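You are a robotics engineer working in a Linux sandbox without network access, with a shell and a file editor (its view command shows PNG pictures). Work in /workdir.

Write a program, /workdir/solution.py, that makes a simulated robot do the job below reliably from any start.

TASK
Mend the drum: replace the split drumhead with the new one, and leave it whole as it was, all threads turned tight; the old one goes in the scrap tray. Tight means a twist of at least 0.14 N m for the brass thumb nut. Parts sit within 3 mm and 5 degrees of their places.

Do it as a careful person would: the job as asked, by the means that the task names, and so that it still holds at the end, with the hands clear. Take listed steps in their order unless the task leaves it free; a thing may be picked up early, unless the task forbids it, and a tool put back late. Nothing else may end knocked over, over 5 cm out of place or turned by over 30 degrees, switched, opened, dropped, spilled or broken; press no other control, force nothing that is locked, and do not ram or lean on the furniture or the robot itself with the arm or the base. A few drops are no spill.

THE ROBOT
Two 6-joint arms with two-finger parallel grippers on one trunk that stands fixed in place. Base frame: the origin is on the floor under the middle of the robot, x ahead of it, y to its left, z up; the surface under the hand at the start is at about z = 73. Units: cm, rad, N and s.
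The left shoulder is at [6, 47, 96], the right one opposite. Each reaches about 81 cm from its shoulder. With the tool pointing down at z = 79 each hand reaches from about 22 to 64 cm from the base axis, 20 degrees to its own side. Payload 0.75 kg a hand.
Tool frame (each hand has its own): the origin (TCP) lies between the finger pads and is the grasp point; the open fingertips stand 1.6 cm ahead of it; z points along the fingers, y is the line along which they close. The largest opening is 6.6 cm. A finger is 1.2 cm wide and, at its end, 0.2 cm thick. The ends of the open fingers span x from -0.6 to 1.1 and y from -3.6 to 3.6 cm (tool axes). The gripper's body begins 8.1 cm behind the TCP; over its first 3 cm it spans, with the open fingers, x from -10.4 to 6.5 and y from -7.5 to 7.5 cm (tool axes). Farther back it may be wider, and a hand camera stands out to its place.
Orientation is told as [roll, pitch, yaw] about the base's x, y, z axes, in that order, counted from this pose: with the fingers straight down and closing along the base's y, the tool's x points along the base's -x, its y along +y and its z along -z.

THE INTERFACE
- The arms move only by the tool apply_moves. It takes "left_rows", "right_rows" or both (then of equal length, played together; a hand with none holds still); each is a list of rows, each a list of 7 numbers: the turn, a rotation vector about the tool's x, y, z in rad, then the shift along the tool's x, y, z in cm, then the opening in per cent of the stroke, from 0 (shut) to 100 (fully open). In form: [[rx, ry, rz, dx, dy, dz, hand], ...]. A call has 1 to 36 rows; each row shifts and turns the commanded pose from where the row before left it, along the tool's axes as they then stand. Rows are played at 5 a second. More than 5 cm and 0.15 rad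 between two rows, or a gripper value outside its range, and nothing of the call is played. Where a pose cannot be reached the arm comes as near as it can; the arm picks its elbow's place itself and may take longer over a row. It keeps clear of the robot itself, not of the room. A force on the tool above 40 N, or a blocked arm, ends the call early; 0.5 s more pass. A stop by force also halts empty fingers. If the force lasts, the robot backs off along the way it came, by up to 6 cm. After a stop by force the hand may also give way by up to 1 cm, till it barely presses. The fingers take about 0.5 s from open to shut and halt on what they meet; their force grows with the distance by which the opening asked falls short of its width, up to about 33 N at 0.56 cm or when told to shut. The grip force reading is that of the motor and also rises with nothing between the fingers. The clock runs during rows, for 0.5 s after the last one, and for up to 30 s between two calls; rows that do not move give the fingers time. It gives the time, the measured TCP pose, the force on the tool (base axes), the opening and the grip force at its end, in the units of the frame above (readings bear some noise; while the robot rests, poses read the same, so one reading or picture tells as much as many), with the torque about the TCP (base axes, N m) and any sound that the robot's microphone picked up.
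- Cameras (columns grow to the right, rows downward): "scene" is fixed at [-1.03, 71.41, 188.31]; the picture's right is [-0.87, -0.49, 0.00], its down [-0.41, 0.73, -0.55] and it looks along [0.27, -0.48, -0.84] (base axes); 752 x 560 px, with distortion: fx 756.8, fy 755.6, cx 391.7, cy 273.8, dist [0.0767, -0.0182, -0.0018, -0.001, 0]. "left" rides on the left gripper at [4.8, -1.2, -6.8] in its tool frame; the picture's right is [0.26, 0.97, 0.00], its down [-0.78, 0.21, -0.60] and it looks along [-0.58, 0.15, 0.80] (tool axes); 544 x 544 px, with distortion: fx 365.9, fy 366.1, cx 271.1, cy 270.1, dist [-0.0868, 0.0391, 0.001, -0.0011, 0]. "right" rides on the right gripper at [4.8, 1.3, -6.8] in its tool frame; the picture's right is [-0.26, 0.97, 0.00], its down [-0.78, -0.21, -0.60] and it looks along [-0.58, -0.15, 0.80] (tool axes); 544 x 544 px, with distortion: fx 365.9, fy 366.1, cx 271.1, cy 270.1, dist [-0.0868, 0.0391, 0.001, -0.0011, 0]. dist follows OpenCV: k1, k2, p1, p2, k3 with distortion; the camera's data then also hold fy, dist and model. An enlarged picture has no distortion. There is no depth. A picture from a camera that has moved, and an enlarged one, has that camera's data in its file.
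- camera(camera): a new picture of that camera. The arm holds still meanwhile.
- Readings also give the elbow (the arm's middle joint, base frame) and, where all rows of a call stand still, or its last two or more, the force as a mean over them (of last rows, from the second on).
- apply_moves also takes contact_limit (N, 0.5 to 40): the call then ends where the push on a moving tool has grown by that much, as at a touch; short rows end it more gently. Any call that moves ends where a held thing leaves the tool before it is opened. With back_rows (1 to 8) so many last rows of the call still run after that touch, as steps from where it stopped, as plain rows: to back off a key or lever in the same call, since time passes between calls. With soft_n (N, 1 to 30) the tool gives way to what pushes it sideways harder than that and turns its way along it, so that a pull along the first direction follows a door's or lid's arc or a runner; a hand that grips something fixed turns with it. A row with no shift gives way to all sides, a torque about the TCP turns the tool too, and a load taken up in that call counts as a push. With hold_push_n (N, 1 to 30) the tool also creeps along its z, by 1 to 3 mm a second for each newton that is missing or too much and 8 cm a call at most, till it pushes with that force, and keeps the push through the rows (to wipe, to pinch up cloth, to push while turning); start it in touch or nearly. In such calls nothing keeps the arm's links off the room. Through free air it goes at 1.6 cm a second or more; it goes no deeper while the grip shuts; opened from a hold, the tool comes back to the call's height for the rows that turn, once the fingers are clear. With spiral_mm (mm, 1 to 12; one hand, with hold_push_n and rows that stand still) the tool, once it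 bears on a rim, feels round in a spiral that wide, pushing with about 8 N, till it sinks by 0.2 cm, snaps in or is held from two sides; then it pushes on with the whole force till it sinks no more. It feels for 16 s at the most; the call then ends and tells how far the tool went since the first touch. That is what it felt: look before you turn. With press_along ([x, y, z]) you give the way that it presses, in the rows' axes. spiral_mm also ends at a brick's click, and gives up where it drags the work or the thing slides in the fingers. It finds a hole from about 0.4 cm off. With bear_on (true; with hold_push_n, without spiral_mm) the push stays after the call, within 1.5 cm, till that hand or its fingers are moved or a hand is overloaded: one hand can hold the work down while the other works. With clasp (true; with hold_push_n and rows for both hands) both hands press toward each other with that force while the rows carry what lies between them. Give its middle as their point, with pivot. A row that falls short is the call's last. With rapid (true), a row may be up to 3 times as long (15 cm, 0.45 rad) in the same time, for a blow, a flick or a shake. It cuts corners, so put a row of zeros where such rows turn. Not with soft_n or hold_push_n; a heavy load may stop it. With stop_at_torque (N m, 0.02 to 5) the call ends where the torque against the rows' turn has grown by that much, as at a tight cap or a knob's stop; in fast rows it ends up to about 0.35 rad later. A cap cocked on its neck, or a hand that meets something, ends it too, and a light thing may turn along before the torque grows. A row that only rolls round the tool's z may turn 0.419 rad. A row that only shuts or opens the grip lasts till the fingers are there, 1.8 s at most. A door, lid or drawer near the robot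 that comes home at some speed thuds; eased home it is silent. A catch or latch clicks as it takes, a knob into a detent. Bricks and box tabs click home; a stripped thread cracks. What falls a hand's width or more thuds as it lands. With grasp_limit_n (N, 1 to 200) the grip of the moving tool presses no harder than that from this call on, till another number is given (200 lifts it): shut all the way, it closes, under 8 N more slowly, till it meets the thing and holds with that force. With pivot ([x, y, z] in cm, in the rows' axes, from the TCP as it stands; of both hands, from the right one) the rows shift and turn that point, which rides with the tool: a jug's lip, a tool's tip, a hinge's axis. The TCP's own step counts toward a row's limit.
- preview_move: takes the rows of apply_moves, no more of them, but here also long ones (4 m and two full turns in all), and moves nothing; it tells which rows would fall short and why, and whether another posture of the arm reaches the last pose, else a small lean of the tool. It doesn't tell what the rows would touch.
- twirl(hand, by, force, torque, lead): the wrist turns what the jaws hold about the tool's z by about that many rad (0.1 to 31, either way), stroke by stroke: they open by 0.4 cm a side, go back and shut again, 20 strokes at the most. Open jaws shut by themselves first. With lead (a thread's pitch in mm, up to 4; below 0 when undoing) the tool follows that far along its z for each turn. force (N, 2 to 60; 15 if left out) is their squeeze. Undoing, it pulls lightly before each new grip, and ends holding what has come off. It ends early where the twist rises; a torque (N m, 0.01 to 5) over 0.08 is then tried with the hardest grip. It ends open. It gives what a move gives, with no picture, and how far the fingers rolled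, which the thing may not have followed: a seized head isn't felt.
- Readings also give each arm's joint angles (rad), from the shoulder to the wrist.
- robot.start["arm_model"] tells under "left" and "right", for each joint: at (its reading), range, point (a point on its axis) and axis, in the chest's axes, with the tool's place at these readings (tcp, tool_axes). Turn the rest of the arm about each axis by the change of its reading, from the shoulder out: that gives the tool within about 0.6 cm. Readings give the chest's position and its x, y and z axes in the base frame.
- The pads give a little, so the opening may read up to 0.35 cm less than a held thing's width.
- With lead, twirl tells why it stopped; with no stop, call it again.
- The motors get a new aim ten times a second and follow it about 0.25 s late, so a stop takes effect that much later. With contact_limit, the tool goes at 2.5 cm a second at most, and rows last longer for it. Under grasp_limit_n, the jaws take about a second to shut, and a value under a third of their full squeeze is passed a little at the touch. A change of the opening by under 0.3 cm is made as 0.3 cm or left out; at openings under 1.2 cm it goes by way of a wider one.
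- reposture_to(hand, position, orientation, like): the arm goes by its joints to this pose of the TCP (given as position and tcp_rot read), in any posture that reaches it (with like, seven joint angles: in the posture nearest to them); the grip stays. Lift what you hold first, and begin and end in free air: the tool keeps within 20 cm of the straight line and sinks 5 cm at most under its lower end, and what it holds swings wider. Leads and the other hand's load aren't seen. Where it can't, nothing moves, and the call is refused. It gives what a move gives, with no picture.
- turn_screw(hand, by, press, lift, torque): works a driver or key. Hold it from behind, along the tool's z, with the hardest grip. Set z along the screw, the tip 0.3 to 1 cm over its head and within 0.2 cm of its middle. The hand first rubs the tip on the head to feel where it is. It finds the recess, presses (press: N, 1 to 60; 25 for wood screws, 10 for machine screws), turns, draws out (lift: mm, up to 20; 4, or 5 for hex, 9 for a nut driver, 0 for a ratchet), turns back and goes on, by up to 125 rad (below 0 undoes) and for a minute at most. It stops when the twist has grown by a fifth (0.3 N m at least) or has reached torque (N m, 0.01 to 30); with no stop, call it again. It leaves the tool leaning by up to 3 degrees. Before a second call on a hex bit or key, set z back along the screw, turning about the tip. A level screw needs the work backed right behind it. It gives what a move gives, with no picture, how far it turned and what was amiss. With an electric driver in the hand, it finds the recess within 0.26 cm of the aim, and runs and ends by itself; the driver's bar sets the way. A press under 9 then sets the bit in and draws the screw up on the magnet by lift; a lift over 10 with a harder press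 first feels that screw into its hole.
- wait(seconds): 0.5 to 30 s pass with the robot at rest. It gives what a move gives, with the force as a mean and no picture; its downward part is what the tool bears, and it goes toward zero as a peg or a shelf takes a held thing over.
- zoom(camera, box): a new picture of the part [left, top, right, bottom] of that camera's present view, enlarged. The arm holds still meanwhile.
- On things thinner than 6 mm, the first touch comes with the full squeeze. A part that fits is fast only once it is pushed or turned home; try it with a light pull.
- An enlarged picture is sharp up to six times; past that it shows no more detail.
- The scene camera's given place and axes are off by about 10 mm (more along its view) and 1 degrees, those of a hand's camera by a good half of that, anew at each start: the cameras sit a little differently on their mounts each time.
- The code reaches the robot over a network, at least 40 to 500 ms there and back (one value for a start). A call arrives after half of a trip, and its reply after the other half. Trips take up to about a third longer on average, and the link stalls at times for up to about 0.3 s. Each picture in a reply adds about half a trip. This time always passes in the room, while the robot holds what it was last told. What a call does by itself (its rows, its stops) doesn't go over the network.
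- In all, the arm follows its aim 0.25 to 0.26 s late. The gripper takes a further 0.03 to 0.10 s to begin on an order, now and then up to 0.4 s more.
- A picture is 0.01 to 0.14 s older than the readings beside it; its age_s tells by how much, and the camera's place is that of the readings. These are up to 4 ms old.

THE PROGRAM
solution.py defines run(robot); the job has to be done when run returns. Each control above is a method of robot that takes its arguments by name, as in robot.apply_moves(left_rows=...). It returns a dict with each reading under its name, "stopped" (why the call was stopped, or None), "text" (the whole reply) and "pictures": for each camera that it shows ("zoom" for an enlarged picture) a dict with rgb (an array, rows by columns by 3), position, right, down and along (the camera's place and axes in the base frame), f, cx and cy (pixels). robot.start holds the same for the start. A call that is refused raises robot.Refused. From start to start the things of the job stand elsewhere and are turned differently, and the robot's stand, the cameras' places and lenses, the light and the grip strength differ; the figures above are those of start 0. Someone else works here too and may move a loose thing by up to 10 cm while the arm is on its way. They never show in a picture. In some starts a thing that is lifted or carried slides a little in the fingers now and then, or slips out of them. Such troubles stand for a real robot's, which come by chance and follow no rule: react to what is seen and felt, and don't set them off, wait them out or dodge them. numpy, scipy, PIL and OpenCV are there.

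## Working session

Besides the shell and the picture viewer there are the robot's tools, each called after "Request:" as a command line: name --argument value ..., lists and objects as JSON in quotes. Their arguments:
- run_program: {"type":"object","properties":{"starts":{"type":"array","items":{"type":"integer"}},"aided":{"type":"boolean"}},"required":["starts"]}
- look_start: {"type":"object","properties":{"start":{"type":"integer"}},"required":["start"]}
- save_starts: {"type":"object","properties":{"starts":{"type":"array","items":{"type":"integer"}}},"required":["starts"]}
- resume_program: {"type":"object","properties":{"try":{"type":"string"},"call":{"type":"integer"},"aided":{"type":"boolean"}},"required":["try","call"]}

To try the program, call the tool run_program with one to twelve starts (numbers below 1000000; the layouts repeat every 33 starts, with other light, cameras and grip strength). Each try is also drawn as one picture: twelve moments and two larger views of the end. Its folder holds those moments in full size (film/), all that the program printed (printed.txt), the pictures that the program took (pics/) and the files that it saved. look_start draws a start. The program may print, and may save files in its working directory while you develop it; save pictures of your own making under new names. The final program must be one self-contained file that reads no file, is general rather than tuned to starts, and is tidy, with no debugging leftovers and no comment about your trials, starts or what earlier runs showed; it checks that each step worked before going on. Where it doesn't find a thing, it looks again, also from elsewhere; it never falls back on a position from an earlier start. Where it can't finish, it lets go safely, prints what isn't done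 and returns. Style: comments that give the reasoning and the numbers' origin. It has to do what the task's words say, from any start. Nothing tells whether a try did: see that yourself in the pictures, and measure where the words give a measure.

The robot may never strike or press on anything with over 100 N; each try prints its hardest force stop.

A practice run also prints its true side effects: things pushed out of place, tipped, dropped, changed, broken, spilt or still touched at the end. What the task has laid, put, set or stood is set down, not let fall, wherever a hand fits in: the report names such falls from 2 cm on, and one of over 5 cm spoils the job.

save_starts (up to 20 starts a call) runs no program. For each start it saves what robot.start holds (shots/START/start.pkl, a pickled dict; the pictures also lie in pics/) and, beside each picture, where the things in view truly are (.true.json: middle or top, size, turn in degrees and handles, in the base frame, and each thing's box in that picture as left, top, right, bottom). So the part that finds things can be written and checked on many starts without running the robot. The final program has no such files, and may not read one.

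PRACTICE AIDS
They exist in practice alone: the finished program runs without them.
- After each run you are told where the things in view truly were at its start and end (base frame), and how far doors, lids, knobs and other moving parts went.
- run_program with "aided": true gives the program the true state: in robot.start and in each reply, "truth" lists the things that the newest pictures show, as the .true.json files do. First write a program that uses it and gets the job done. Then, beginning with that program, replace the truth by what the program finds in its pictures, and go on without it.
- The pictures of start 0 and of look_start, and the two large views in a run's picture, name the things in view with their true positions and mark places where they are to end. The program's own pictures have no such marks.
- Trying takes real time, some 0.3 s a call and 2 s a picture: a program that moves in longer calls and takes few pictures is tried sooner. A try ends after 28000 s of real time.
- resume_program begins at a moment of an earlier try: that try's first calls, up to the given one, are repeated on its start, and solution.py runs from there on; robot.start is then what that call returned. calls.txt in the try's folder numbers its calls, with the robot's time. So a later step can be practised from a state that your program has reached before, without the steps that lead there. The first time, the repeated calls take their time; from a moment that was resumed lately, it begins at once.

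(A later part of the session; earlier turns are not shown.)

```bash
cd /workdir && cat parts/15_models.py parts/17_find.py parts/18_bench.py
```

```text
# ---------------------------------------------------------------- the parts' shapes
# Sizes in cm, measured on close pictures; heights count from the table under the shell.

TABLE = 73.0
ORIGIN, NOTHING = np.zeros(3), np.zeros((0, 3))
STUD_CIRCLE, STUD_R, STUD_TOP = 10.4, 0.27, 6.3
SHELL_R, SHELL_TOP = 7.57, 5.5
RING_R, RING_FOOT, RING_TOP = 8.37, 4.3, 5.0              # a head, seated on the shell
SKIN_R, SKIN = 7.8, 5.7
HOOP_IN, HOOP_OUT, HOOP_TOP = 7.9, 8.37, 6.86
EAR_END, EAR_HALF, EAR_TOP = 11.46, 1.06, 5.33
NUT_R, NECK_R, BORE_R, NECK_H, NUT_H = 1.04, 0.6, 0.29, 1.35, 2.38
TRAY_HALF, TRAY_TOP, TRAY_FLOOR = 11.0, 2.8, 0.4
TIP = 1.6                                                 # fingertips ahead of the TCP


def stud(k):
    return heading(k * math.pi / 3) * STUD_CIRCLE


def finger_edges(width, side, back):
    """Far inner and near outer edge of a finger, `back` cm behind its tip (tool frame)."""
    return (np.array([-0.117 - 0.357 * back, side * (width / 2 + 0.097 * back), TIP - back]),
            np.array([0.859 + 0.202 * back, side * (width / 2 + 0.18 + 0.426 * back), TIP - back]))


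def open_fingers(eye):
    o = Outline(eye)
    for side in (1, -1):
        outward = np.array([0.0, side, 0.0])
        o.line(finger_edges(STROKE, side, 0.1)[0], finger_edges(STROKE, side, 4.5)[0], 24, -outward, DARK)
        o.line(finger_edges(STROKE, side, 0.15)[1], finger_edges(STROKE, side, 2.2)[1], 20, outward, DARK)
        y = side * (STROKE / 2 + 0.014)
        o.line(np.array([0.0, y, TIP]), np.array([0.7, y, TIP]), 8, -outward, DARK)
    return o


def finger_hulls(width):
    """Convex pieces that together cover both fingers (tool frame)."""
    for side in (1, -1):
        blade = []
        for back in range(9):
            far, near = finger_edges(width, side, back)
            blade += [far, near, [near[0], side * width / 2, near[2]], [far[0], near[1], far[2]]]
        yield np.array(blade)
        yield np.array([[x, side * (width / 2 + y), z] for x in (-2.0, 1.45)
                        for y in (1.2, 3, 5, 8) for z in (-0.6, -2.5, -4.5, -6)])


def add_nut(o, c, z):
    """A thumb nut standing on its neck at height z."""
    o.tubes += [(c, -1, NUT_R, z + NECK_H, z + NUT_H), (c, -1, NECK_R, z, z + NECK_H)]
    o.circle(c, BORE_R, z + NUT_H, 12, DARK)
    o.circle(c, NUT_R, z + NUT_H, 24, BRASS, facing=-1)
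    o.circle(c, NUT_R, z + NECK_H, 24, BRASS if o.detail == 1 else ANY, facing=1)
    o.flanks(c, NUT_R, z + NECK_H, z + NUT_H, 4, BRASS)
    o.flanks(c, NECK_R, z, z + NECK_H, 4, BRASS)


def add_hoop(o):
    o.tubes.append((ORIGIN, HOOP_IN, HOOP_OUT, RING_TOP, HOOP_TOP))
    o.circle(ORIGIN, HOOP_IN, HOOP_TOP, 90)
    o.circle(ORIGIN, HOOP_OUT, HOOP_TOP, 90, facing=-1 if o.detail == 1 else 0)
    for k in range(6):
        yaw = k * math.pi / 3
        e, t, z = heading(yaw), heading(yaw + math.pi / 2), UP * EAR_TOP
        o.boxes.append((yaw, [HOOP_IN, -EAR_HALF, RING_TOP], [EAR_END, EAR_HALF, EAR_TOP]))
        for s in (t, -t):
            o.line(e * 8.5 + s * EAR_HALF + z, e * EAR_END + s * EAR_HALF + z, 7, s)
        o.line(e * EAR_END - t * EAR_HALF + z, e * EAR_END + t * EAR_HALF + z, 5, e)


def add_shell(o):
    o.tubes.append((ORIGIN, -1, SHELL_R, 0, SHELL_TOP))
    o.circle(ORIGIN, SHELL_R, 0, 60, BLUE, facing=1)
    o.flanks(ORIGIN, SHELL_R, 0, RING_FOOT, 5, BLUE)
    for k in range(6):
        o.boxes.append((k * math.pi / 3, [7.5, -0.6, 1.4], [11.1, 0.6, 2.6]))
        o.flanks(stud(k), STUD_R, 2.6, RING_TOP, 5)


def add_head(o):
    o.tubes += [(ORIGIN, -1, RING_R, RING_FOOT, RING_TOP), (ORIGIN, -1, SKIN_R, RING_TOP, SKIN)]
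    o.circle(ORIGIN, SKIN_R, SKIN, 90, LIGHT)
    o.circle(ORIGIN, RING_R, RING_FOOT, 90, facing=1)
    o.circle(ORIGIN, RING_R, RING_TOP, 90, facing=-1)


def add_tray(o):
    for k in range(4):
        e, t = heading(k * math.pi / 2), heading((k + 1) * math.pi / 2)
        middle = e * TRAY_HALF + UP * (0 if o.eye @ e > TRAY_HALF else TRAY_TOP)
        o.line(middle - 9 * t, middle + 9 * t, 30, e, BLUE)


class Shape:
    """What the finder needs to know of a thing: its outline, the rim to look for first (half
    width and height; round unless it has four corners), and how often it repeats in a turn."""

    def __init__(self, draw, rim, height, repeats):
        self.draw, self.rim, self.height, self.repeats = draw, rim, height, repeats

    def __call__(self, eye):
        o = Outline(eye)
        self.draw(o)
        return o


def drum_shape(nuts, hoop, head):
    """The drum as far as it is put together; `nuts` tells how high each stands above its ear."""
    def draw(o):
        add_shell(o)
        if hoop:
            add_hoop(o)
            o.tubes.append((ORIGIN, -1, RING_R, RING_FOOT, RING_TOP))
            o.circle(ORIGIN, RING_R, RING_FOOT, 60, facing=1)
        elif head:
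            add_head(o)
        else:
            o.circle(ORIGIN, SHELL_R, SHELL_TOP, 90, facing=-1)
        for k, lift in nuts.items():
            add_nut(o, stud(k), EAR_TOP + lift)
    if hoop:
        return Shape(draw, HOOP_IN, HOOP_TOP, 6)
    return Shape(draw, SKIN_R, SKIN, 6) if head else Shape(draw, SHELL_R, SHELL_TOP, 6)


NUT = Shape(lambda o: add_nut(o, ORIGIN, 0.0), NUT_R, NUT_H, 0)
HOOP = Shape(add_hoop, HOOP_IN, HOOP_TOP, 6)
HEAD = Shape(add_head, SKIN_R, SKIN, 0)
TRAY = Shape(add_tray, TRAY_HALF, TRAY_TOP, 4)


# ---------------------------------------------------------------- finding things on the table

CELL = 0.5
GRID_X, GRID_Y = np.arange(14, 84, CELL), np.arange(-90, 90, CELL)
GRID = np.stack(np.meshgrid(GRID_X, GRID_Y, indexing="ij"), -1)


def top_view(shot, image, z, fineness=1):
    """An image of the shot laid on the level plane at height z, and where that is in view."""
    xs, ys = (a[0] + CELL * ((np.arange(len(a) * fineness) + 0.5) / fineness - 0.5) for a in (GRID_X, GRID_Y))
    X = apply(inv(shot.T), np.stack([*np.meshgrid(xs, ys, indexing="ij"), np.full((len(xs), len(ys)), z)], -1))
    uv = shot.project(X)
    return cv2.remap(image, uv.astype(np.float32), None, cv2.INTER_LINEAR), shot.shows(uv) & (X[..., 2] > 3)


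def edge_directions(shot, z):
    """Edges in the top view as complex numbers with the angle doubled, so that sides don't count."""
    planes, seen = top_view(shot, shot.planes * np.float32([1, 1.5]), z, 3)
    g = (cv2.Sobel(planes, -1, 0, 1) + 1j * cv2.Sobel(planes, -1, 1, 0)) / 8
    field = (g * g).sum(-1)
    field *= cv2.erode(seen.astype(np.uint8), np.ones((3, 3))) / (np.abs(field) + 0.03 ** 2)
    return field.reshape(len(GRID_X), 3, len(GRID_Y), 3).mean((1, 3))


def rim_pattern(shape, yaw):
    """The edge directions that the shape's rim makes, with half a centimetre of tolerance."""
    a = np.arange(-32, 33) * CELL
    w = (a[:, None] + 1j * a) * np.exp(-1j * yaw)
    if shape.repeats == 4:
        size, direction = np.maximum(abs(w.real), abs(w.imag)), np.sign(abs(w.real) - abs(w.imag))
    else:
        size, direction = abs(w), w * w / (abs(w) ** 2 + 1e-9)
    return np.exp(-0.5 * ((size - shape.rim) / 0.5) ** 2) * direction * np.exp(2j * yaw)


def candidates(shot, shape, near, allowed, count=3):
    """Level poses at the height of `near`, in the allowed cells, where a rim like the shape's shows."""
    field = edge_directions(shot, near[2, 3] + shape.height)
    yaws = np.arange(0, math.pi / 2, 0.1) if shape.repeats == 4 else [0.0]
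    votes = np.stack([sum(cv2.filter2D(part(field), -1, part(rim_pattern(shape, yaw)), borderType=cv2.BORDER_CONSTANT)
                          for part in (np.real, np.imag)) for yaw in yaws])
    votes *= allowed
    for _ in range(count):
        k, i, j = np.unravel_index(votes.argmax(), votes.shape)
        if votes[k, i, j] < 10:  # a whole rim gives about a hundred
            return
        yield flat(*GRID[i, j], near[2, 3], yaws[k])
        votes *= np.linalg.norm(GRID - GRID[i, j], axis=-1) > 3


def turned_like(T, other, repeats):
    """Of the poses that look the same as T, the one turned most like `other`."""
    turn = bearing((inv(other) @ T)[:3, 0])
    return T @ flat(0, 0, 0, (wrap(turn, 2 * math.pi / repeats) if repeats else 0) - turn)


def match(shots, shape, T, tilt=0.01, rise=0.3, step=0.15):
    """Fit a thing that stands within eight steps (cm) of T."""
    turn = (0.6 * step, 0.12 * step) if shape.repeats else None
    found = search_edges(shots, shape, T, lattice((8 * step, step), (8 * step, step), None, None, None, turn))
    return fit_edges(shots, shape, found, [2, 2, rise, tilt, tilt, 0.1 if turn else 1e-4], (10, 6, 4))


def find(shot, shape, near, within, others=(), **looseness):
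    """The best fit of the shape within so far of the pose `near`, and clear of the other things."""
    best, allowed = Fit(near), np.linalg.norm(GRID - near[:2, 3], axis=-1) < within
    for thing in others:
        allowed &= thing.gap(GRID) > 0
    for T in candidates(shot, shape, near, allowed):
        yaws = bearing(near[:3, 0]) + np.arange(-3, 3) * math.pi / 18 if shape.repeats == 6 else [0.0]
        for yaw in yaws:
            fit = match([shot], shape, T @ flat(0, 0, 0, yaw), **looseness)
            if fit.count > 60 and fit.share > best.share:
                best = fit
    best.T = turned_like(best.T, near, shape.repeats)
    if shape.repeats == 6 and best.count:  # where nuts are missing, one of the six turns fits better
        fits = [fit_edges([shot], shape, best.T @ flat(0, 0, 0, k * math.pi / 3), [0.1] * 3 + [0.005] * 3, (4,))
                for k in range(6)]
        best = max(fits, key=lambda fit: fit.share + 0.04 * (fit is fits[0]))
    return best


def bare_table(shots):
    """The grid cells that any shot shows in the table's colour."""
    bare = np.zeros(GRID.shape[:2], bool)
    for shot in shots:
        colour, seen = top_view(shot, cv2.blur(shot.rgb.astype(np.float32), (3, 3)), TABLE)
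        r, g, b = np.moveaxis(colour, -1, 0)
        tint = np.dstack([r - b, 2 * g - r - b]) / (r + g + b + 1)[..., None]
        warm = seen & (tint[..., 0] > 0.06) & (r > 40)
        if warm.sum() > 500:
            bare |= warm & (np.abs(tint - np.median(tint[warm], 0)).max(-1) < 0.035)
    return cv2.morphologyEx(bare.astype(np.uint8), cv2.MORPH_OPEN, np.ones((3, 3))) > 0


# ---------------------------------------------------------------- room on the table

PLATFORM_EDGE, PLATFORM_TOP = 19.5, 83.5  # the robot's own stand
CLUTTER_TOP = 100.0                       # whatever is not part of the job is taken to be this tall

# Corners of the gripper's rail, motor housing, camera and wrist (tool frame).
GRIPPER = np.array([[x, y, z] for xs, ys, zs in (((-2.0, 2.3), (-7.5, -4, 4, 7.5), (-7.5, -10)),
                                                 ((-11, -6), (-3, 3), (-8.5, -13.5)),
                                                 ((4, 8.5), (-3.5, 3.5), (-6, -10)),
                                                 ((-4, 4), (-4, 4), (-15, -20, -24)))
                    for x in xs for y in ys for z in zs])


class Thing:
    """Something that stands on the table: its pose, its footprint and its height."""

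    def __init__(self, T, half, top, square=False):
        self.T, self.half, self.top, self.square = T, half, top, square

    @property
    def at(self):
        return self.T[:3, 3]

    def gap(self, P):
        """Level distance from the footprint to each point; below zero inside it."""
        o = (P[..., :2] - self.at[:2]) @ self.T[:2, :2]
        if not self.square:
            return np.linalg.norm(o, axis=-1) - self.half
        o = np.abs(o) - self.half
        return np.linalg.norm(np.maximum(o, 0), axis=-1) + np.minimum(o.max(-1), 0)


class Bench:
    """The table's edges, the things of the job, and the clutter that has to be left alone."""

    def __init__(self, bare, things):
        self.things = things
        for thing in things:
            bare = bare | (thing.gap(GRID) < 3.5)  # with the strip that it hides from the cameras
        _, labels, stats, _ = cv2.connectedComponentsWithStats(
            cv2.morphologyEx(bare.astype(np.uint8), cv2.MORPH_OPEN, np.ones((9, 9))))
        top = labels == 1 + stats[1:, cv2.CC_STAT_AREA].argmax()
        # Floor of the table's colour makes bulges, so each edge is taken where most of it lies.
        columns = top[:, top.sum(0) > 40]
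        self.near = max(GRID_X[int(np.percentile(columns.argmax(0), 75))], PLATFORM_EDGE + 1.5)
        rows = top[(GRID_X > self.near + 3) & (GRID_X < self.near + 35)]
        self.right = GRID_Y[int(np.percentile(rows.argmax(1), 80))]
        self.left = GRID_Y[-1 - int(np.percentile(rows[:, ::-1].argmax(1), 80))]
        clutter = ~bare & (self.from_edge(GRID) > 4)
        clutter = cv2.morphologyEx(clutter.astype(np.uint8), cv2.MORPH_OPEN, np.ones((4, 4)))
        self.clutter = cv2.distanceTransform(1 - clutter, cv2.DIST_L2, 5) * CELL

    def from_edge(self, P):
        return np.minimum(P[..., 0] - self.near, np.minimum(P[..., 1] - self.right, self.left - P[..., 1]))

    def from_clutter(self, P):
        i = np.round((P[..., :2] - GRID[0, 0]) / CELL).astype(int)
        return self.clutter[np.clip(i[..., 0], 0, len(GRID_X) - 1), np.clip(i[..., 1], 0, len(GRID_Y) - 1)]

    def room(self, P, besides=()):
        """Level distance from each point to the nearest thing or clutter."""
        return np.min([self.from_clutter(P)] + [t.gap(P) for t in self.things if t not in besides], 0)

    def clearance(self, P, besides=()):
        """How far the nearest of the points stays from everything, over it or beside it."""
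        z = P[:, 2]
        gaps = [z - TABLE, np.maximum(P[:, 0] - PLATFORM_EDGE, z - PLATFORM_TOP),
                np.maximum(self.from_clutter(P), z - CLUTTER_TOP)]
        gaps += [np.maximum(t.gap(P), z - TABLE - t.top) for t in self.things if t not in besides]
        return float(np.min(gaps))
```

```bash
cd /workdir && cat parts/20_arm.py parts/30_calib.py
```

```text
# ---------------------------------------------------------------- the arms

class Trouble(Exception):
    """A step that did not work and could not be put right."""


class Arm:
    """One arm, moved in true coordinates.

    Friction gives each joint a dead band: it moves only once its command leads it by BAND, and
    gravity shifts that band by SAG. Every move therefore adds the lead that its direction needs,
    and `lead` remembers where the command was left. Both tables come from stepping the joints.
    """

    BAND = np.array([0.0015, 0.012, 0.007, 0.003, 0.0035, 0.0025])
    SAG = np.array([0.0, 0.014, -0.007, 0.0, 0.006, 0.0])
    SLIP = np.array([0.0012, 0.002, 0.002, 0.003, 0.003, 0.004])  # least step a joint makes
    ELBOW_LEAST = 0.5                                             # the arm is straight at 0.2

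    def __init__(self, robot, side, start):
        self.robot, self.side = robot, side
        self.sign = 1 if side == "left" else -1
        self.chain = Chain(start["arm_model"][side], np.array(start["chest position"]))
        self.offset, self.lead, self.opening = np.zeros(6), np.zeros(6), 100.0
        self.load = NOTHING  # points of what the hand holds (tool frame)
        self.read(start)
        self.stated_mount = inv(self.chain.forward(self.q)[0]) @ Shot(start["pictures"][side]).T
        self.mount = self.stated_mount

    def read(self, reply):
        key = self.side + "_"
        turn = Rotation.from_euler("xyz", reply[key + "tcp_rot"]).as_matrix()
        self.q = np.array(reply[key + "joint angles"])[Chain.JOINTS]
        self.refine(pose(reply[key + "position"], turn @ TOOL_DOWN))
        self.width, self.force = reply[key + "width"], np.array(reply[key + "force"])
        self.reply = reply

    def refine(self, stated):
        """The stated pose is told more finely than the joint angles, so take them from it."""
        q = self.chain.inverse(stated, self.q)
        if q is not None and np.abs(q - self.q).max() < 0.1:
            self.q = q

    @property
    def T(self):
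        return self.chain.forward(self.q + self.offset)[0]

    def call(self, control, **arguments):
        self.read(getattr(self.robot, control)(**arguments))
        if self.reply["stopped"]:
            self.lead = self.SAG.copy()  # a stop sets the command to where the arm is
        return self.reply

    def picture(self):
        shot = Shot(self.robot.camera(camera=self.side)["pictures"][self.side])
        self.refine(shot.T @ inv(self.stated_mount))
        shot.q, shot.T = self.q, self.T @ self.mount
        return shot

    def look(self):
        """A picture in which the fingers are marked as covering the view."""
        shot = self.picture()
        for hull in finger_hulls(self.width):
            shot.hide(apply(self.T, hull))
        return shot

    def solve(self, T, q=None):
        """Joint readings for the true pose T, or None where that is too near a limit."""
        q = self.chain.inverse(T, (self.q if q is None else q) + self.offset)
        if q is None:
            return None
        q = q - self.offset
        low, high = self.chain.limits.T
        usable = (q > low + 0.05).all() and (q < high - 0.05).all()
        return q if usable and q[2] > self.ELBOW_LEAST and q[4] > 0.15 else None

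    def posture(self, T):
        """Joint readings for T with the elbow up and the wrist bent down or aside, or None."""
        toward = self.toward(T[:3, 3] - 20 * T[:3, 2]) * self.chain.axes[0, 2]  # the wrist is 20 cm back
        for forearm in (0.0, 1.3, -1.3):
            for roll in (0.0, 2.0, -2.0):
                q = self.solve(T, np.array([toward, 0.4, 1.4, forearm, 1.3, roll]))
                if q is not None and abs(q[3]) < 2.0:
                    return q
        return None

    def line(self, poses, step, turn):
        """Joint way points for straight lines through the poses, or None."""
        way, q, A = [], self.q, self.T
        for B in poses:
            x = untwist(inv(A) @ B)
            n = int(max(norm(x[:3]) / step, norm(x[3:]) / turn)) + 1
            for i in range(1, n + 1):
                q = self.solve(blend(A, B, i / n), q)
                if q is None:
                    return None
                way.append(q)
            A = B
        return way

    def rows(self, way):
        """Rows that take the joints through the way points; also the lead they end with."""
        lead, last, rows = self.lead.copy(), self.q.copy(), []
        A = self.chain.forward(self.q + lead - self.SAG)[0]
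        for q in way:
            moving = np.abs(q - last) > self.SLIP / 2
            lead[moving] = (np.sign(q - last) * self.BAND)[moving]
            last[moving] = q[moving]
            B = self.chain.forward(q + lead - self.SAG)[0]
            x = untwist(inv(A) @ B)
            n = int(max(norm(x[:3]) / 4.9, norm(x[3:]) / 0.148)) + 1  # a row's limits
            for i in range(n):
                y = untwist(inv(blend(A, B, i / n)) @ blend(A, B, (i + 1) / n))
                rows.append([*map(float, y[3:]), *map(float, y[:3]), self.opening])
            A = B
        return rows, lead

    def follow(self, way, **options):
        """Play the way points; returns why that was stopped, or None."""
        rows, self.lead = self.rows(way)
        for i in range(0, len(rows), 36):
            reply = self.call("apply_moves", **{self.side + "_rows": rows[i:i + 36]}, **options)
            if reply["stopped"]:
                return reply["stopped"]
        return None

    def move(self, *poses, step=3.5, turn=0.12, width=None, **options):
        """Go in straight lines through the poses, `step` cm a row (five rows a second)."""
        way = self.line(poses, step, turn)
        if way is None:
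            raise Trouble(f"the {self.side} hand cannot reach {poses[-1][:3, 3].round(1)}")
        if width is not None:
            self.opening = 100 * width / STROKE
        return self.follow(way, **options)

    def swing(self, *stops, width=None, pace=1.0):
        """Go through these joint readings in straight lines of the joints."""
        way = []
        for a, b in zip((self.q,) + stops, stops):
            travel = norm(self.chain.forward(b)[0][:3, 3] - self.chain.forward(a)[0][:3, 3])
            n = int(max(travel / 3.5, np.abs(b - a).max() / 0.12) / pace) + 1
            way += [a + (b - a) * i / n for i in range(1, n + 1)]
        if width is not None:
            self.opening = 100 * width / STROKE
        return self.follow(way)

    def settle(self, T, within=(0.1, 0.1, 0.15), angle=0.02, tries=6, point=ORIGIN):
        """Trim until `point` (tool frame) is where T puts it, within so much along each of the
        tool's axes. Joints move in small jumps, so each trim moves only those joints whose jump
        helps more than its scatter harms."""
        weight = np.kron(np.eye(2), T[:3, :3].T) / np.r_[within, angle, angle, 2 * angle][:, None]
        for attempt in range(tries + 1):
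            now, J = self.chain.forward(self.q + self.offset)
            e = weight @ np.r_[apply(T, point) - apply(now, point), rotvec(T[:3, :3] @ now[:3, :3].T)]
            if np.abs(e).max() < 1 or attempt == tries:
                LOG('   settled', attempt, e)  #dbg
                return np.abs(e).max() < 1
            J[:3] += np.cross(J[3:].T, now[:3, :3] @ point).T
            J = weight @ J
            options = []
            for bits in range(1, 64):
                used = np.array([bits >> i & 1 for i in range(6)], bool)
                d = np.zeros(6)
                d[used] = np.linalg.lstsq(J[:, used], e, rcond=None)[0]
                d = np.sign(d) * np.maximum(np.abs(d), self.SLIP)
                scatter = J * self.SLIP * np.where(d * self.lead < 0, 1.0, 0.5)
                options.append((norm(J @ d - e) ** 2 + (scatter[:, used] ** 2).sum(), bits, d))
            q0, l0 = self.q, self.lead  #dbg
            self.follow([self.q + min(options)[2]])
            TRIM(self.side, l0, min(options)[2], self.q - q0)  #dbg

    def wrist(self, rows, **options):
        """Play rows that leave the arm's other joints alone; if those get pushed, their lead changes."""
        before = self.q
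        stopped = self.call("apply_moves", **{self.side + "_rows": rows}, **options)["stopped"]
        if not stopped:
            self.lead[:5] = np.clip(self.lead + before - self.q, -self.BAND, self.BAND)[:5]
        return stopped

    def hand(self, width, force=None):
        self.opening = 100 * width / STROKE
        self.wrist([[0.0] * 6 + [self.opening]], **({} if force is None else {"grasp_limit_n": force}))
        return self.width

    def roll(self, angle, pace=0.41, **options):
        """Turn the wrist alone, `pace` rad a row; returns why that was stopped, or None."""
        n = max(math.ceil(abs(angle) / pace), 1)
        return self.wrist([[0.0, 0.0, float(angle) / n, 0.0, 0.0, 0.0, self.opening]] * n, **options)

    @property
    def rolled(self):
        """The wrist's turn from its middle, counted about the tool's z."""
        return -self.sign * self.q[5]

    def upright(self, p, rolled):
        """The pose with the fingers straight down at p and the wrist rolled about that far."""
        return downward(p, self.toward(p) - rolled + self.sign * self.offset[5])

    def plumb(self, p):
        """The pose with the fingers straight down at p, turned as they are now."""
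        return downward(p, bearing(-self.T[:3, 0]))

    def viewing(self, target, distance, lean, yaw=0.0, roll=0.0):
        """The tool pose that shows the target between the open fingertips."""
        R = rot(UP * self.toward(target)) @ rot([0, -lean, 0]) @ rot(UP * yaw) @ rot([roll, 0, 0]) @ TOOL_DOWN
        eye = self.mount[:3, 3]
        return pose(target - R @ (eye + distance * unit(np.array([0.5, 0, TIP]) - eye)), R)

    def toward(self, p):
        return bearing(p[:2] - self.chain.shoulder[:2])

    def distance(self, P):
        return np.linalg.norm(P[..., :2] - self.chain.shoulder[:2], axis=-1)


# ---------------------------------------------------------------- calibration

def root(information):
    values, vectors = np.linalg.eigh(information)
    return (vectors * np.sqrt(np.maximum(values, 0))).T


class Calibration:
    """Joint offsets and camera mounts of both arms, from pictures of the fingers and of the
    whole drum, which stands level on the table while they are taken."""

    # Joint offsets, then mount shift and turn: the errors that the robot's description gives.
    SPREAD = np.array([0.01, 0.01, 0.01, 0.03, 0.03, 0.05, 0.5, 0.5, 0.5, 0.006, 0.006, 0.006])

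    def __init__(self, arms, drum):
        self.arms, self.fingers, self.views = arms, [], []
        self.x = self.guess = np.r_[np.zeros(24), drum[:2, 3], bearing(drum[:3, 0])]

    def unpack(self, x, arm):
        own = x[12 * self.arms.index(arm):][:12]
        return own[:6], twist(own[6:]) @ arm.stated_mount

    @staticmethod
    def drum(x):
        return flat(x[24], x[25], TABLE, x[26])

    def residuals(self, x):
        out = [(x - self.guess) / np.r_[self.SPREAD, self.SPREAD, 10, 10, 0.5]]
        for arm, seen, weight in self.fingers:
            out.append(weight @ untwist(inv(self.unpack(x, arm)[1] @ seen)))
        for arm, q, seen, weight in self.views:
            offset, mount = self.unpack(x, arm)
            out.append(weight @ untwist(inv(arm.chain.forward(q + offset)[0] @ mount @ seen) @ self.drum(x)))
        return np.concatenate(out)

    def solve(self):
        """Update the arms; returns the drum's pose."""
        self.x = least_squares(self.residuals, self.x, loss="soft_l1", f_scale=2.0, x_scale="jac").x
        for arm in self.arms:
            arm.offset, arm.mount = self.unpack(self.x, arm)
        return self.drum(self.x)

    def sound(self):
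        """Whether each arm has views enough, and they agree to within their stated errors."""
        enough = all(sum(v[0] is arm for v in self.views) >= 4 and any(f[0] is arm for f in self.fingers)
                     for arm in self.arms)
        return enough and np.mean(self.residuals(self.x) ** 2) < 1.5

    def add_fingers(self, arm, shot):
        """`shot` shows the arm's own open fingers, unmasked."""
        T = arm.T
        if not any(entry[0] is arm for entry in self.fingers):
            for _ in range(2):
                T = search_edges([shot], open_fingers, T, lattice(*[(1.5, 0.1)] * 3), blur=3)
        fit = fit_edges([shot], open_fingers, T, [1, 1, 1, 0.01, 0.01, 0.01])
        if fit.share > 0.7:
            self.fingers.append((arm, inv(shot.T) @ fit.T, root(fit.information)))
        return fit.share > 0.7

    def add_drum(self, arm, shot, fit):
        # The arm's own model is good to about 0.4 mm and 2 mrad, however sharp the picture.
        slack = np.diag([0.04, 0.04, 0.04, 0.002, 0.002, 0.002]) ** 2
        covariance = np.linalg.inv(fit.information + np.eye(6)) + slack
        self.views.append((arm, shot.q, inv(shot.T) @ fit.T, root(np.linalg.inv(covariance))))
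```

```bash
cd /workdir && cat parts/40_workshop.py parts/50_shift.py
```

```text
# ---------------------------------------------------------------- seeing and getting about

REACH = 56.0   # level distance from a shoulder at which the fingers can still work straight down
SEEN = 0.72    # share of its edges that a thing in view shows; other things give 0.5 at most
MOVED = 13.0   # how far from its last place a loose thing is looked for


class Workshop:
    """Both arms, what is known of the table, and how far the drum is taken apart."""

    # Bearing toward the robot's middle, distance from the shoulder and lean of each survey view.
    SURVEY = [(1.1, 28, 0.05), (0.8, 40, 0.25), (0.0, 36, 0.25), (0.15, 22, -0.1)]
    # Distance, lean, yaw and roll of the calibration views: they turn each wrist joint both ways.
    CALIBRATION = [(32, 0.1, 0, 0), (27, 0, -0.8, 0), (27, 0, 0.8, 0),
                   (24, 0.5, 0, 0), (26, 0.1, 0, 0.3), (26, 0.1, 0, -0.3)]

    def __init__(self, robot):
        self.arms = [Arm(robot, side, robot.start) for side in ("left", "right")]
        self.nuts = {k: 0.0 for k in range(6)}  # those on their studs, and how high above the ear
        self.hoop_on = self.head_on = True
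        self.bench = None

    @property
    def drum_shape(self):
        return drum_shape(self.nuts, self.hoop_on, self.head_on)

    def other(self, arm):
        return self.arms[1 - self.arms.index(arm)]

    @staticmethod
    def home(arm):
        return arm.posture(downward([24, arm.sign * 42, 108], 0))

    def survey(self):
        """Calibrate both arms on the drum, then map the table with the same pictures."""
        for arm in self.arms:
            arm.swing(self.home(arm))
        for height in (112, 118):
            shots = []
            for arm in self.arms:
                for inward, distance, lean in self.SURVEY:
                    yaw = -arm.sign * inward
                    place = arm.chain.shoulder * [1, 1, 0] + heading(yaw) * distance + UP * height
                    arm.swing(arm.posture(pose(place, rot(UP * yaw) @ rot([0, -lean, 0]) @ TOOL_DOWN)))
                    shots.append((arm, arm.picture()))
            drum = self.best_of(shots, self.drum_shape, TABLE, tilt=0.06, rise=2)
            drum = None if drum is None else self.calibrate(drum, shots)
            if drum is None:
                continue
            self.drum = Thing(drum, EAR_END, EAR_TOP + NUT_H + 0.7)
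            head = self.best_of(shots, HEAD, TABLE - 0.5, others=[self.drum])  # its rest is lower than the shell
            tray = self.best_of(shots, TRAY, TABLE, others=[self.drum])
            if head is not None and tray is not None:
                self.new_head, self.tray = Thing(head, RING_R, SKIN - 0.5), Thing(tray, TRAY_HALF, TRAY_TOP, True)
                self.drum_home = Thing(drum, EAR_END, 0.0)
                self.bench = Bench(bare_table([s for _, s in shots]), [self.drum, self.new_head, self.tray])
                LOG('bench', drum[:2, 3], head[:2, 3], tray[:2, 3], self.bench.near, self.bench.right, self.bench.left)  #dbg
                return
        raise Trouble("the drum, the new head and the tray were not all found")

    def best_of(self, shots, shape, z, **options):
        """The level pose from the nearest of the shots that show the shape well, or None."""
        found = []
        for arm, shot in shots:
            self.place_shot(arm, shot)
            fit = find(shot, shape, flat(45, 0, z), 100, **options)
            if fit.share > 0.8:
                found.append((norm(fit.T[:3, 3] - shot.T[:3, 3]) - 100 * fit.share, len(found), fit.T))
        return levelled(min(found)[2], z) if found else None

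    @staticmethod
    def place_shot(arm, shot):
        """Give a shot taken with open fingers the pose that the newest calibration tells."""
        T = arm.chain.forward(shot.q + arm.offset)[0]
        shot.T, shot.hidden[:] = T @ arm.mount, 0
        for hull in finger_hulls(STROKE):
            shot.hide(apply(T, hull))

    def calibrate(self, drum, shots):
        """Returns the drum's pose, or None. The views are taken anew if they disagree, as they do
        where the drum is moved meanwhile."""
        for _ in range(3):
            calibration = Calibration(self.arms, drum)
            for arm in self.arms:
                for i, (distance, lean, yaw, roll) in enumerate(self.CALIBRATION):
                    postures = (arm.posture(arm.viewing(drum[:3, 3] + UP * 6, distance, lean + more, yaw, roll))
                                for more in (0, 0.15, 0.3, 0.45, 0.6))
                    q = next((q for q in postures if q is not None), None)
                    if q is None:
                        continue
                    arm.swing(q)
                    shot = arm.picture()
                    if i < 3 and calibration.add_fingers(arm, shot):
                        calibration.solve()
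                    self.place_shot(arm, shot)
                    shots.append((arm, shot))
                    fit = find(shot, self.drum_shape, drum, MOVED, tilt=0.06, rise=2)
                    if fit.share > SEEN:
                        fit = fit_edges([shot], self.drum_shape, fit.T, [2, 2, 2, 0.06, 0.06, 0.1], (6, 4))
                        calibration.add_drum(arm, shot, fit)
                        drum = calibration.solve()
                    LOG('cal', arm.side, i, round(fit.share, 2), fit.count, untwist(inv(drum) @ fit.T))  #dbg
                arm.swing(self.home(arm))
            LOG('cal', calibration.x, (calibration.residuals(calibration.x) ** 2).sum())  #dbg
            if calibration.sound():
                return drum
        return None

    def clearance(self, arm, T, besides=()):
        fingers = [[0, side * (arm.opening * STROKE / 200 + 0.3), TIP] for side in (1, -1)]
        return self.bench.clearance(apply(T, np.vstack([GRIPPER, fingers, arm.load])), besides)

    def go(self, arm, q, width=None, pace=1.0, company=False):
        """Swing to q through free air, by a higher way where the direct one passes too close.
        The other arm makes way first, unless its company is wanted."""
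        other = self.other(arm)
        if not company and np.abs(other.q - self.home(other)).max() > 0.2:
            self.go(other, self.home(other), company=True)
        A, B = (arm.chain.forward(x + arm.offset)[0] for x in (arm.q, q))
        margin = min(2.0, self.clearance(arm, A) - 0.2, self.clearance(arm, B) - 0.2)
        for rise in (0, 3, 6, 10, 16):
            stops = [self.raised(arm, arm.q, rise), self.raised(arm, q, rise), q] if rise else [q]
            way = [a + (b - a) * t for a, b in zip([arm.q] + stops, stops) for t in np.linspace(0.05, 1, 20)]
            if all(self.clearance(arm, arm.chain.forward(x + arm.offset)[0]) > margin for x in way):
                break
        else:
            stops = [self.raised(arm, arm.q, 10), self.home(arm), self.raised(arm, q, 10), q]
        LOG('go', arm.side, B[:3, 3], 'rise', rise, len(stops), round(margin, 1))  #dbg
        return arm.swing(*stops, width=width, pace=pace)

    @staticmethod
    def raised(arm, q, rise):
        """The posture that much higher; drawn in a little where it would be out of reach."""
        T = arm.chain.forward(q + arm.offset)[0]
        for inward in (0.0, 0.3, 0.6, 1.0):
            higher = arm.solve(shifted(T, rise * (UP - inward * heading(arm.toward(T[:3, 3])))), q)
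            if higher is not None:
                return higher
        return q

    def view(self, arm, target, distance, yaw=0.0, **options):
        """Take the hand to where it sees the target; returns the picture, or None."""
        for lean in (0, 0.15, -0.15, 0.3, -0.3, 0.45, 0.6, 0.75):
            T = arm.viewing(target, distance, lean, yaw)
            q = arm.posture(T) if self.clearance(arm, T) > 3 else None
            if q is not None:
                self.go(arm, q, None if len(arm.load) else STROKE, **options)
                return arm.look()
        return None

    def locate(self, thing, shape, name, arm=None):
        """Bring a thing's pose up to date, from farther and farther off until it is seen."""
        arm = arm or min(self.arms, key=lambda a: a.distance(thing.at))
        others = [t for t in self.bench.things if t is not thing and t.half > 5]
        for looker, distance, yaw in ((arm, 27, 0), (arm, 38, 0.5), (self.other(arm), 38, 0), (arm, 42, -0.5)):
            shot = self.view(looker, thing.at + UP * shape.height, distance, yaw)
            if shot is None:
                continue
            fit = match([shot], shape, thing.T)
            if fit.share < SEEN + 0.1:
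                fit = max(fit, find(shot, shape, thing.T, MOVED, others), key=lambda f: f.share)
            keep(shot, name, (shape, fit.T)); LOG('locate', name, round(fit.share, 2), fit.count, untwist(inv(thing.T) @ fit.T))  #dbg
            if fit.share > SEEN:
                thing.T = levelled(fit.T, thing.at[2])
                return fit
        raise Trouble(f"the {name} is not to be seen")

    def close_look(self, shot, thing, shape, step=0.1):
        """Fit a thing in a picture from close by; its pose as this camera tells it, or None."""
        fit = match([shot], shape, thing.T, tilt=0.005, rise=0.12, step=step)
        keep(shot, 'close', (shape, fit.T)); LOG('close', round(fit.share, 2), fit.count, untwist(inv(thing.T) @ fit.T))  #dbg
        if fit.share < SEEN - 0.1 or fit.count < 30:  # reflections take more edges at this range
            return None
        thing.T = levelled(fit.T, thing.at[2])
        return fit.T

    def free_spots(self, arm, near, room, edge):
        """Places on the table in this arm's reach with so much room, the nearest to `near` first."""
        bench, distance = self.bench, arm.distance(GRID)
        free = ((bench.room(GRID) > room) & (self.drum_home.gap(GRID) > room) & (bench.from_edge(GRID) > edge)
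                & (bench.from_clutter(GRID) > room + 7) & (distance > 26) & (distance < REACH - 3))
        spots = GRID[::2, ::2][free[::2, ::2]]
        order = np.argsort(np.linalg.norm(spots - near[:2], axis=1))
        return np.c_[spots[order], np.full(len(order), TABLE)]


# ---------------------------------------------------------------- holding the hoop's wall

HARD = 200.0  # this grasp limit lifts the limit: about 33 N
ROLL = 2.9    # the wrist rolls 3.05 rad either way


class Dragging(Workshop):
    """The arms stand far apart, so part of the stud circle is beyond both. The drum is then
    drawn nearer and turned by the hoop's wall, and put back afterwards."""

    def wall_grips(self):
        """Each arm with each tool pose (hoop's frame) that has the wall between the fingers, midway
        between two ears and with the fingertips a quarter centimetre over the skin."""
        for arm in self.arms:
            for k in range(6):
                for side in (1, -1):
                    a = (k + 0.5) * math.pi / 3
                    yield arm, downward(heading(a) * (HOOP_IN + HOOP_OUT) / 2 + UP * (SKIN + 0.25 + TIP),
                                        a + side * math.pi / 2)

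    @staticmethod
    def followed(arm, poses):
        """For how many of these upright tool poses in a row the arm's reach and wrist roll suffice."""
        rolled = np.unwrap([wrap(arm.toward(T[:3, 3]) - bearing(-T[:3, 0])) for T in poses])
        good = (np.abs(rolled) < ROLL - 0.1) & (arm.distance(np.array(poses)[:, :3, 3]) < REACH + 1.5)
        return int(np.r_[good, False].argmin())

    def grip_wall(self, arm, thing, shape, grip):
        """Close on the wall of the hoop, on the drum or off it; False where it was not there."""
        q = arm.posture(shifted(thing.T @ grip, UP * 4))
        if q is None:
            return False
        self.go(arm, q, 3.0)
        T = self.close_look(arm.look(), thing, shape)
        if T is None:
            return False
        G = downward(apply(T, grip[:3, 3]), bearing(-(T @ grip)[:3, 0]))
        arm.move(shifted(G, UP * 1.8), G, step=1.0)
        arm.settle(G, (0.3, 0.2, 0.12))
        held = 0.1 < arm.hand(0, HARD) < 0.8
        LOG('wall', arm.side, arm.width, untwist(inv(G) @ arm.T))  #dbg
        if not held:
            self.let_go(arm, 3.0)
        return held

    @staticmethod
    def let_go(arm, width, rise=4.0):
        arm.hand(width)
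        arm.load = NOTHING
        arm.move(shifted(arm.T, UP * rise), step=1.5)

    def shift_drum(self, goal):
        for _ in range(9):
            self.locate(self.drum, self.drum_shape, "drum")
            off = untwist(inv(self.drum.T) @ goal)
            LOG('shift', off, brief(self.arms[0].robot, 'shell'))  #dbg
            if norm(off[:3]) < 0.8 and abs(off[5]) < 0.06:
                return
            way = [blend(self.drum.T, goal, t) for t in np.linspace(0, 1, 21)]

            def worth(option):
                poses = [T @ option[1] for T in way]
                n = self.followed(option[0], poses)
                return n, -option[0].distance(poses[0][:3, 3]) - option[0].distance(poses[max(n - 1, 0)][:3, 3])

            arm, grip = max(self.wall_grips(), key=worth)
            n = worth((arm, grip))[0]
            if n < 2:
                break
            if self.grip_wall(arm, self.drum, self.drum_shape, grip):
                grip = inv(self.drum.T) @ arm.T
                steps = int((n - 1) / 20 * (norm(off[:3]) + 8 * abs(off[5]))) + 1  # about 1 cm each
                arm.move(*[blend(self.drum.T, way[n - 1], (i + 1) / steps) @ grip for i in range(steps)], step=1.5)
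                self.drum.T = levelled(arm.T @ inv(grip), TABLE)
                self.let_go(arm, 3.0)
        raise Trouble("the drum could not be brought where it was needed")

    def in_reach(self, hands):
        """The studs, each with an arm, that can be worked on now; `hands` lists the arms for each."""
        options = [(arm.distance(apply(self.drum.T, stud(k))), k, arm) for k in hands for arm in hands[k]]
        return [(k, arm) for distance, k, arm in sorted(options, key=lambda o: o[:2]) if distance < REACH]

    def bring_in_reach(self, hands):
        """Move the drum to where most of these studs are in reach, by the shortest way there and home."""
        self.locate(self.drum, self.drum_shape, "drum")
        bench, start, home = self.bench, self.drum.at, self.drum_home
        places = GRID[np.linalg.norm(GRID - start[:2], axis=-1) < 14]
        ways = start[:2] + np.linspace(0, 1, 9)[:, None, None] * (places - start[:2])
        # Room for the ears, the shell well on the table, and the fingers clear of the robot's stand.
        for room, need in ((bench.room(ways, [self.drum]), EAR_END + 1.5), (bench.from_edge(ways), SHELL_R + 3),
                           (ways[..., 0] - PLATFORM_EDGE, STUD_CIRCLE + 5.5)):
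            places = np.where((room.min(0) > min(need, room[0, 0] - 0.5))[:, None], places, np.nan)
        places = places[np.isfinite(places[:, 0])]
        detour = np.linalg.norm(places - start[:2], axis=1) + np.linalg.norm(places - home.at[:2], axis=1)
        now, best = bearing(self.drum.T[:3, 0]), (-np.inf,)
        for turn in np.arange(-3.0, 3.01, 0.05):
            count = sum(np.any([arm.distance(places + (rot(UP * (now + turn)) @ stud(k))[:2]) < REACH - 1.3
                                for arm in hands[k]], 0) for k in hands)
            score = 100 * count - detour - 8 * (abs(turn) + abs(wrap(now + turn - bearing(home.T[:3, 0]))))
            best = max(best, (score.max(), *places[score.argmax()], now + turn))
        LOG('bring', best, start, now)  #dbg
        self.shift_drum(flat(best[1], best[2], TABLE, best[3]))
```

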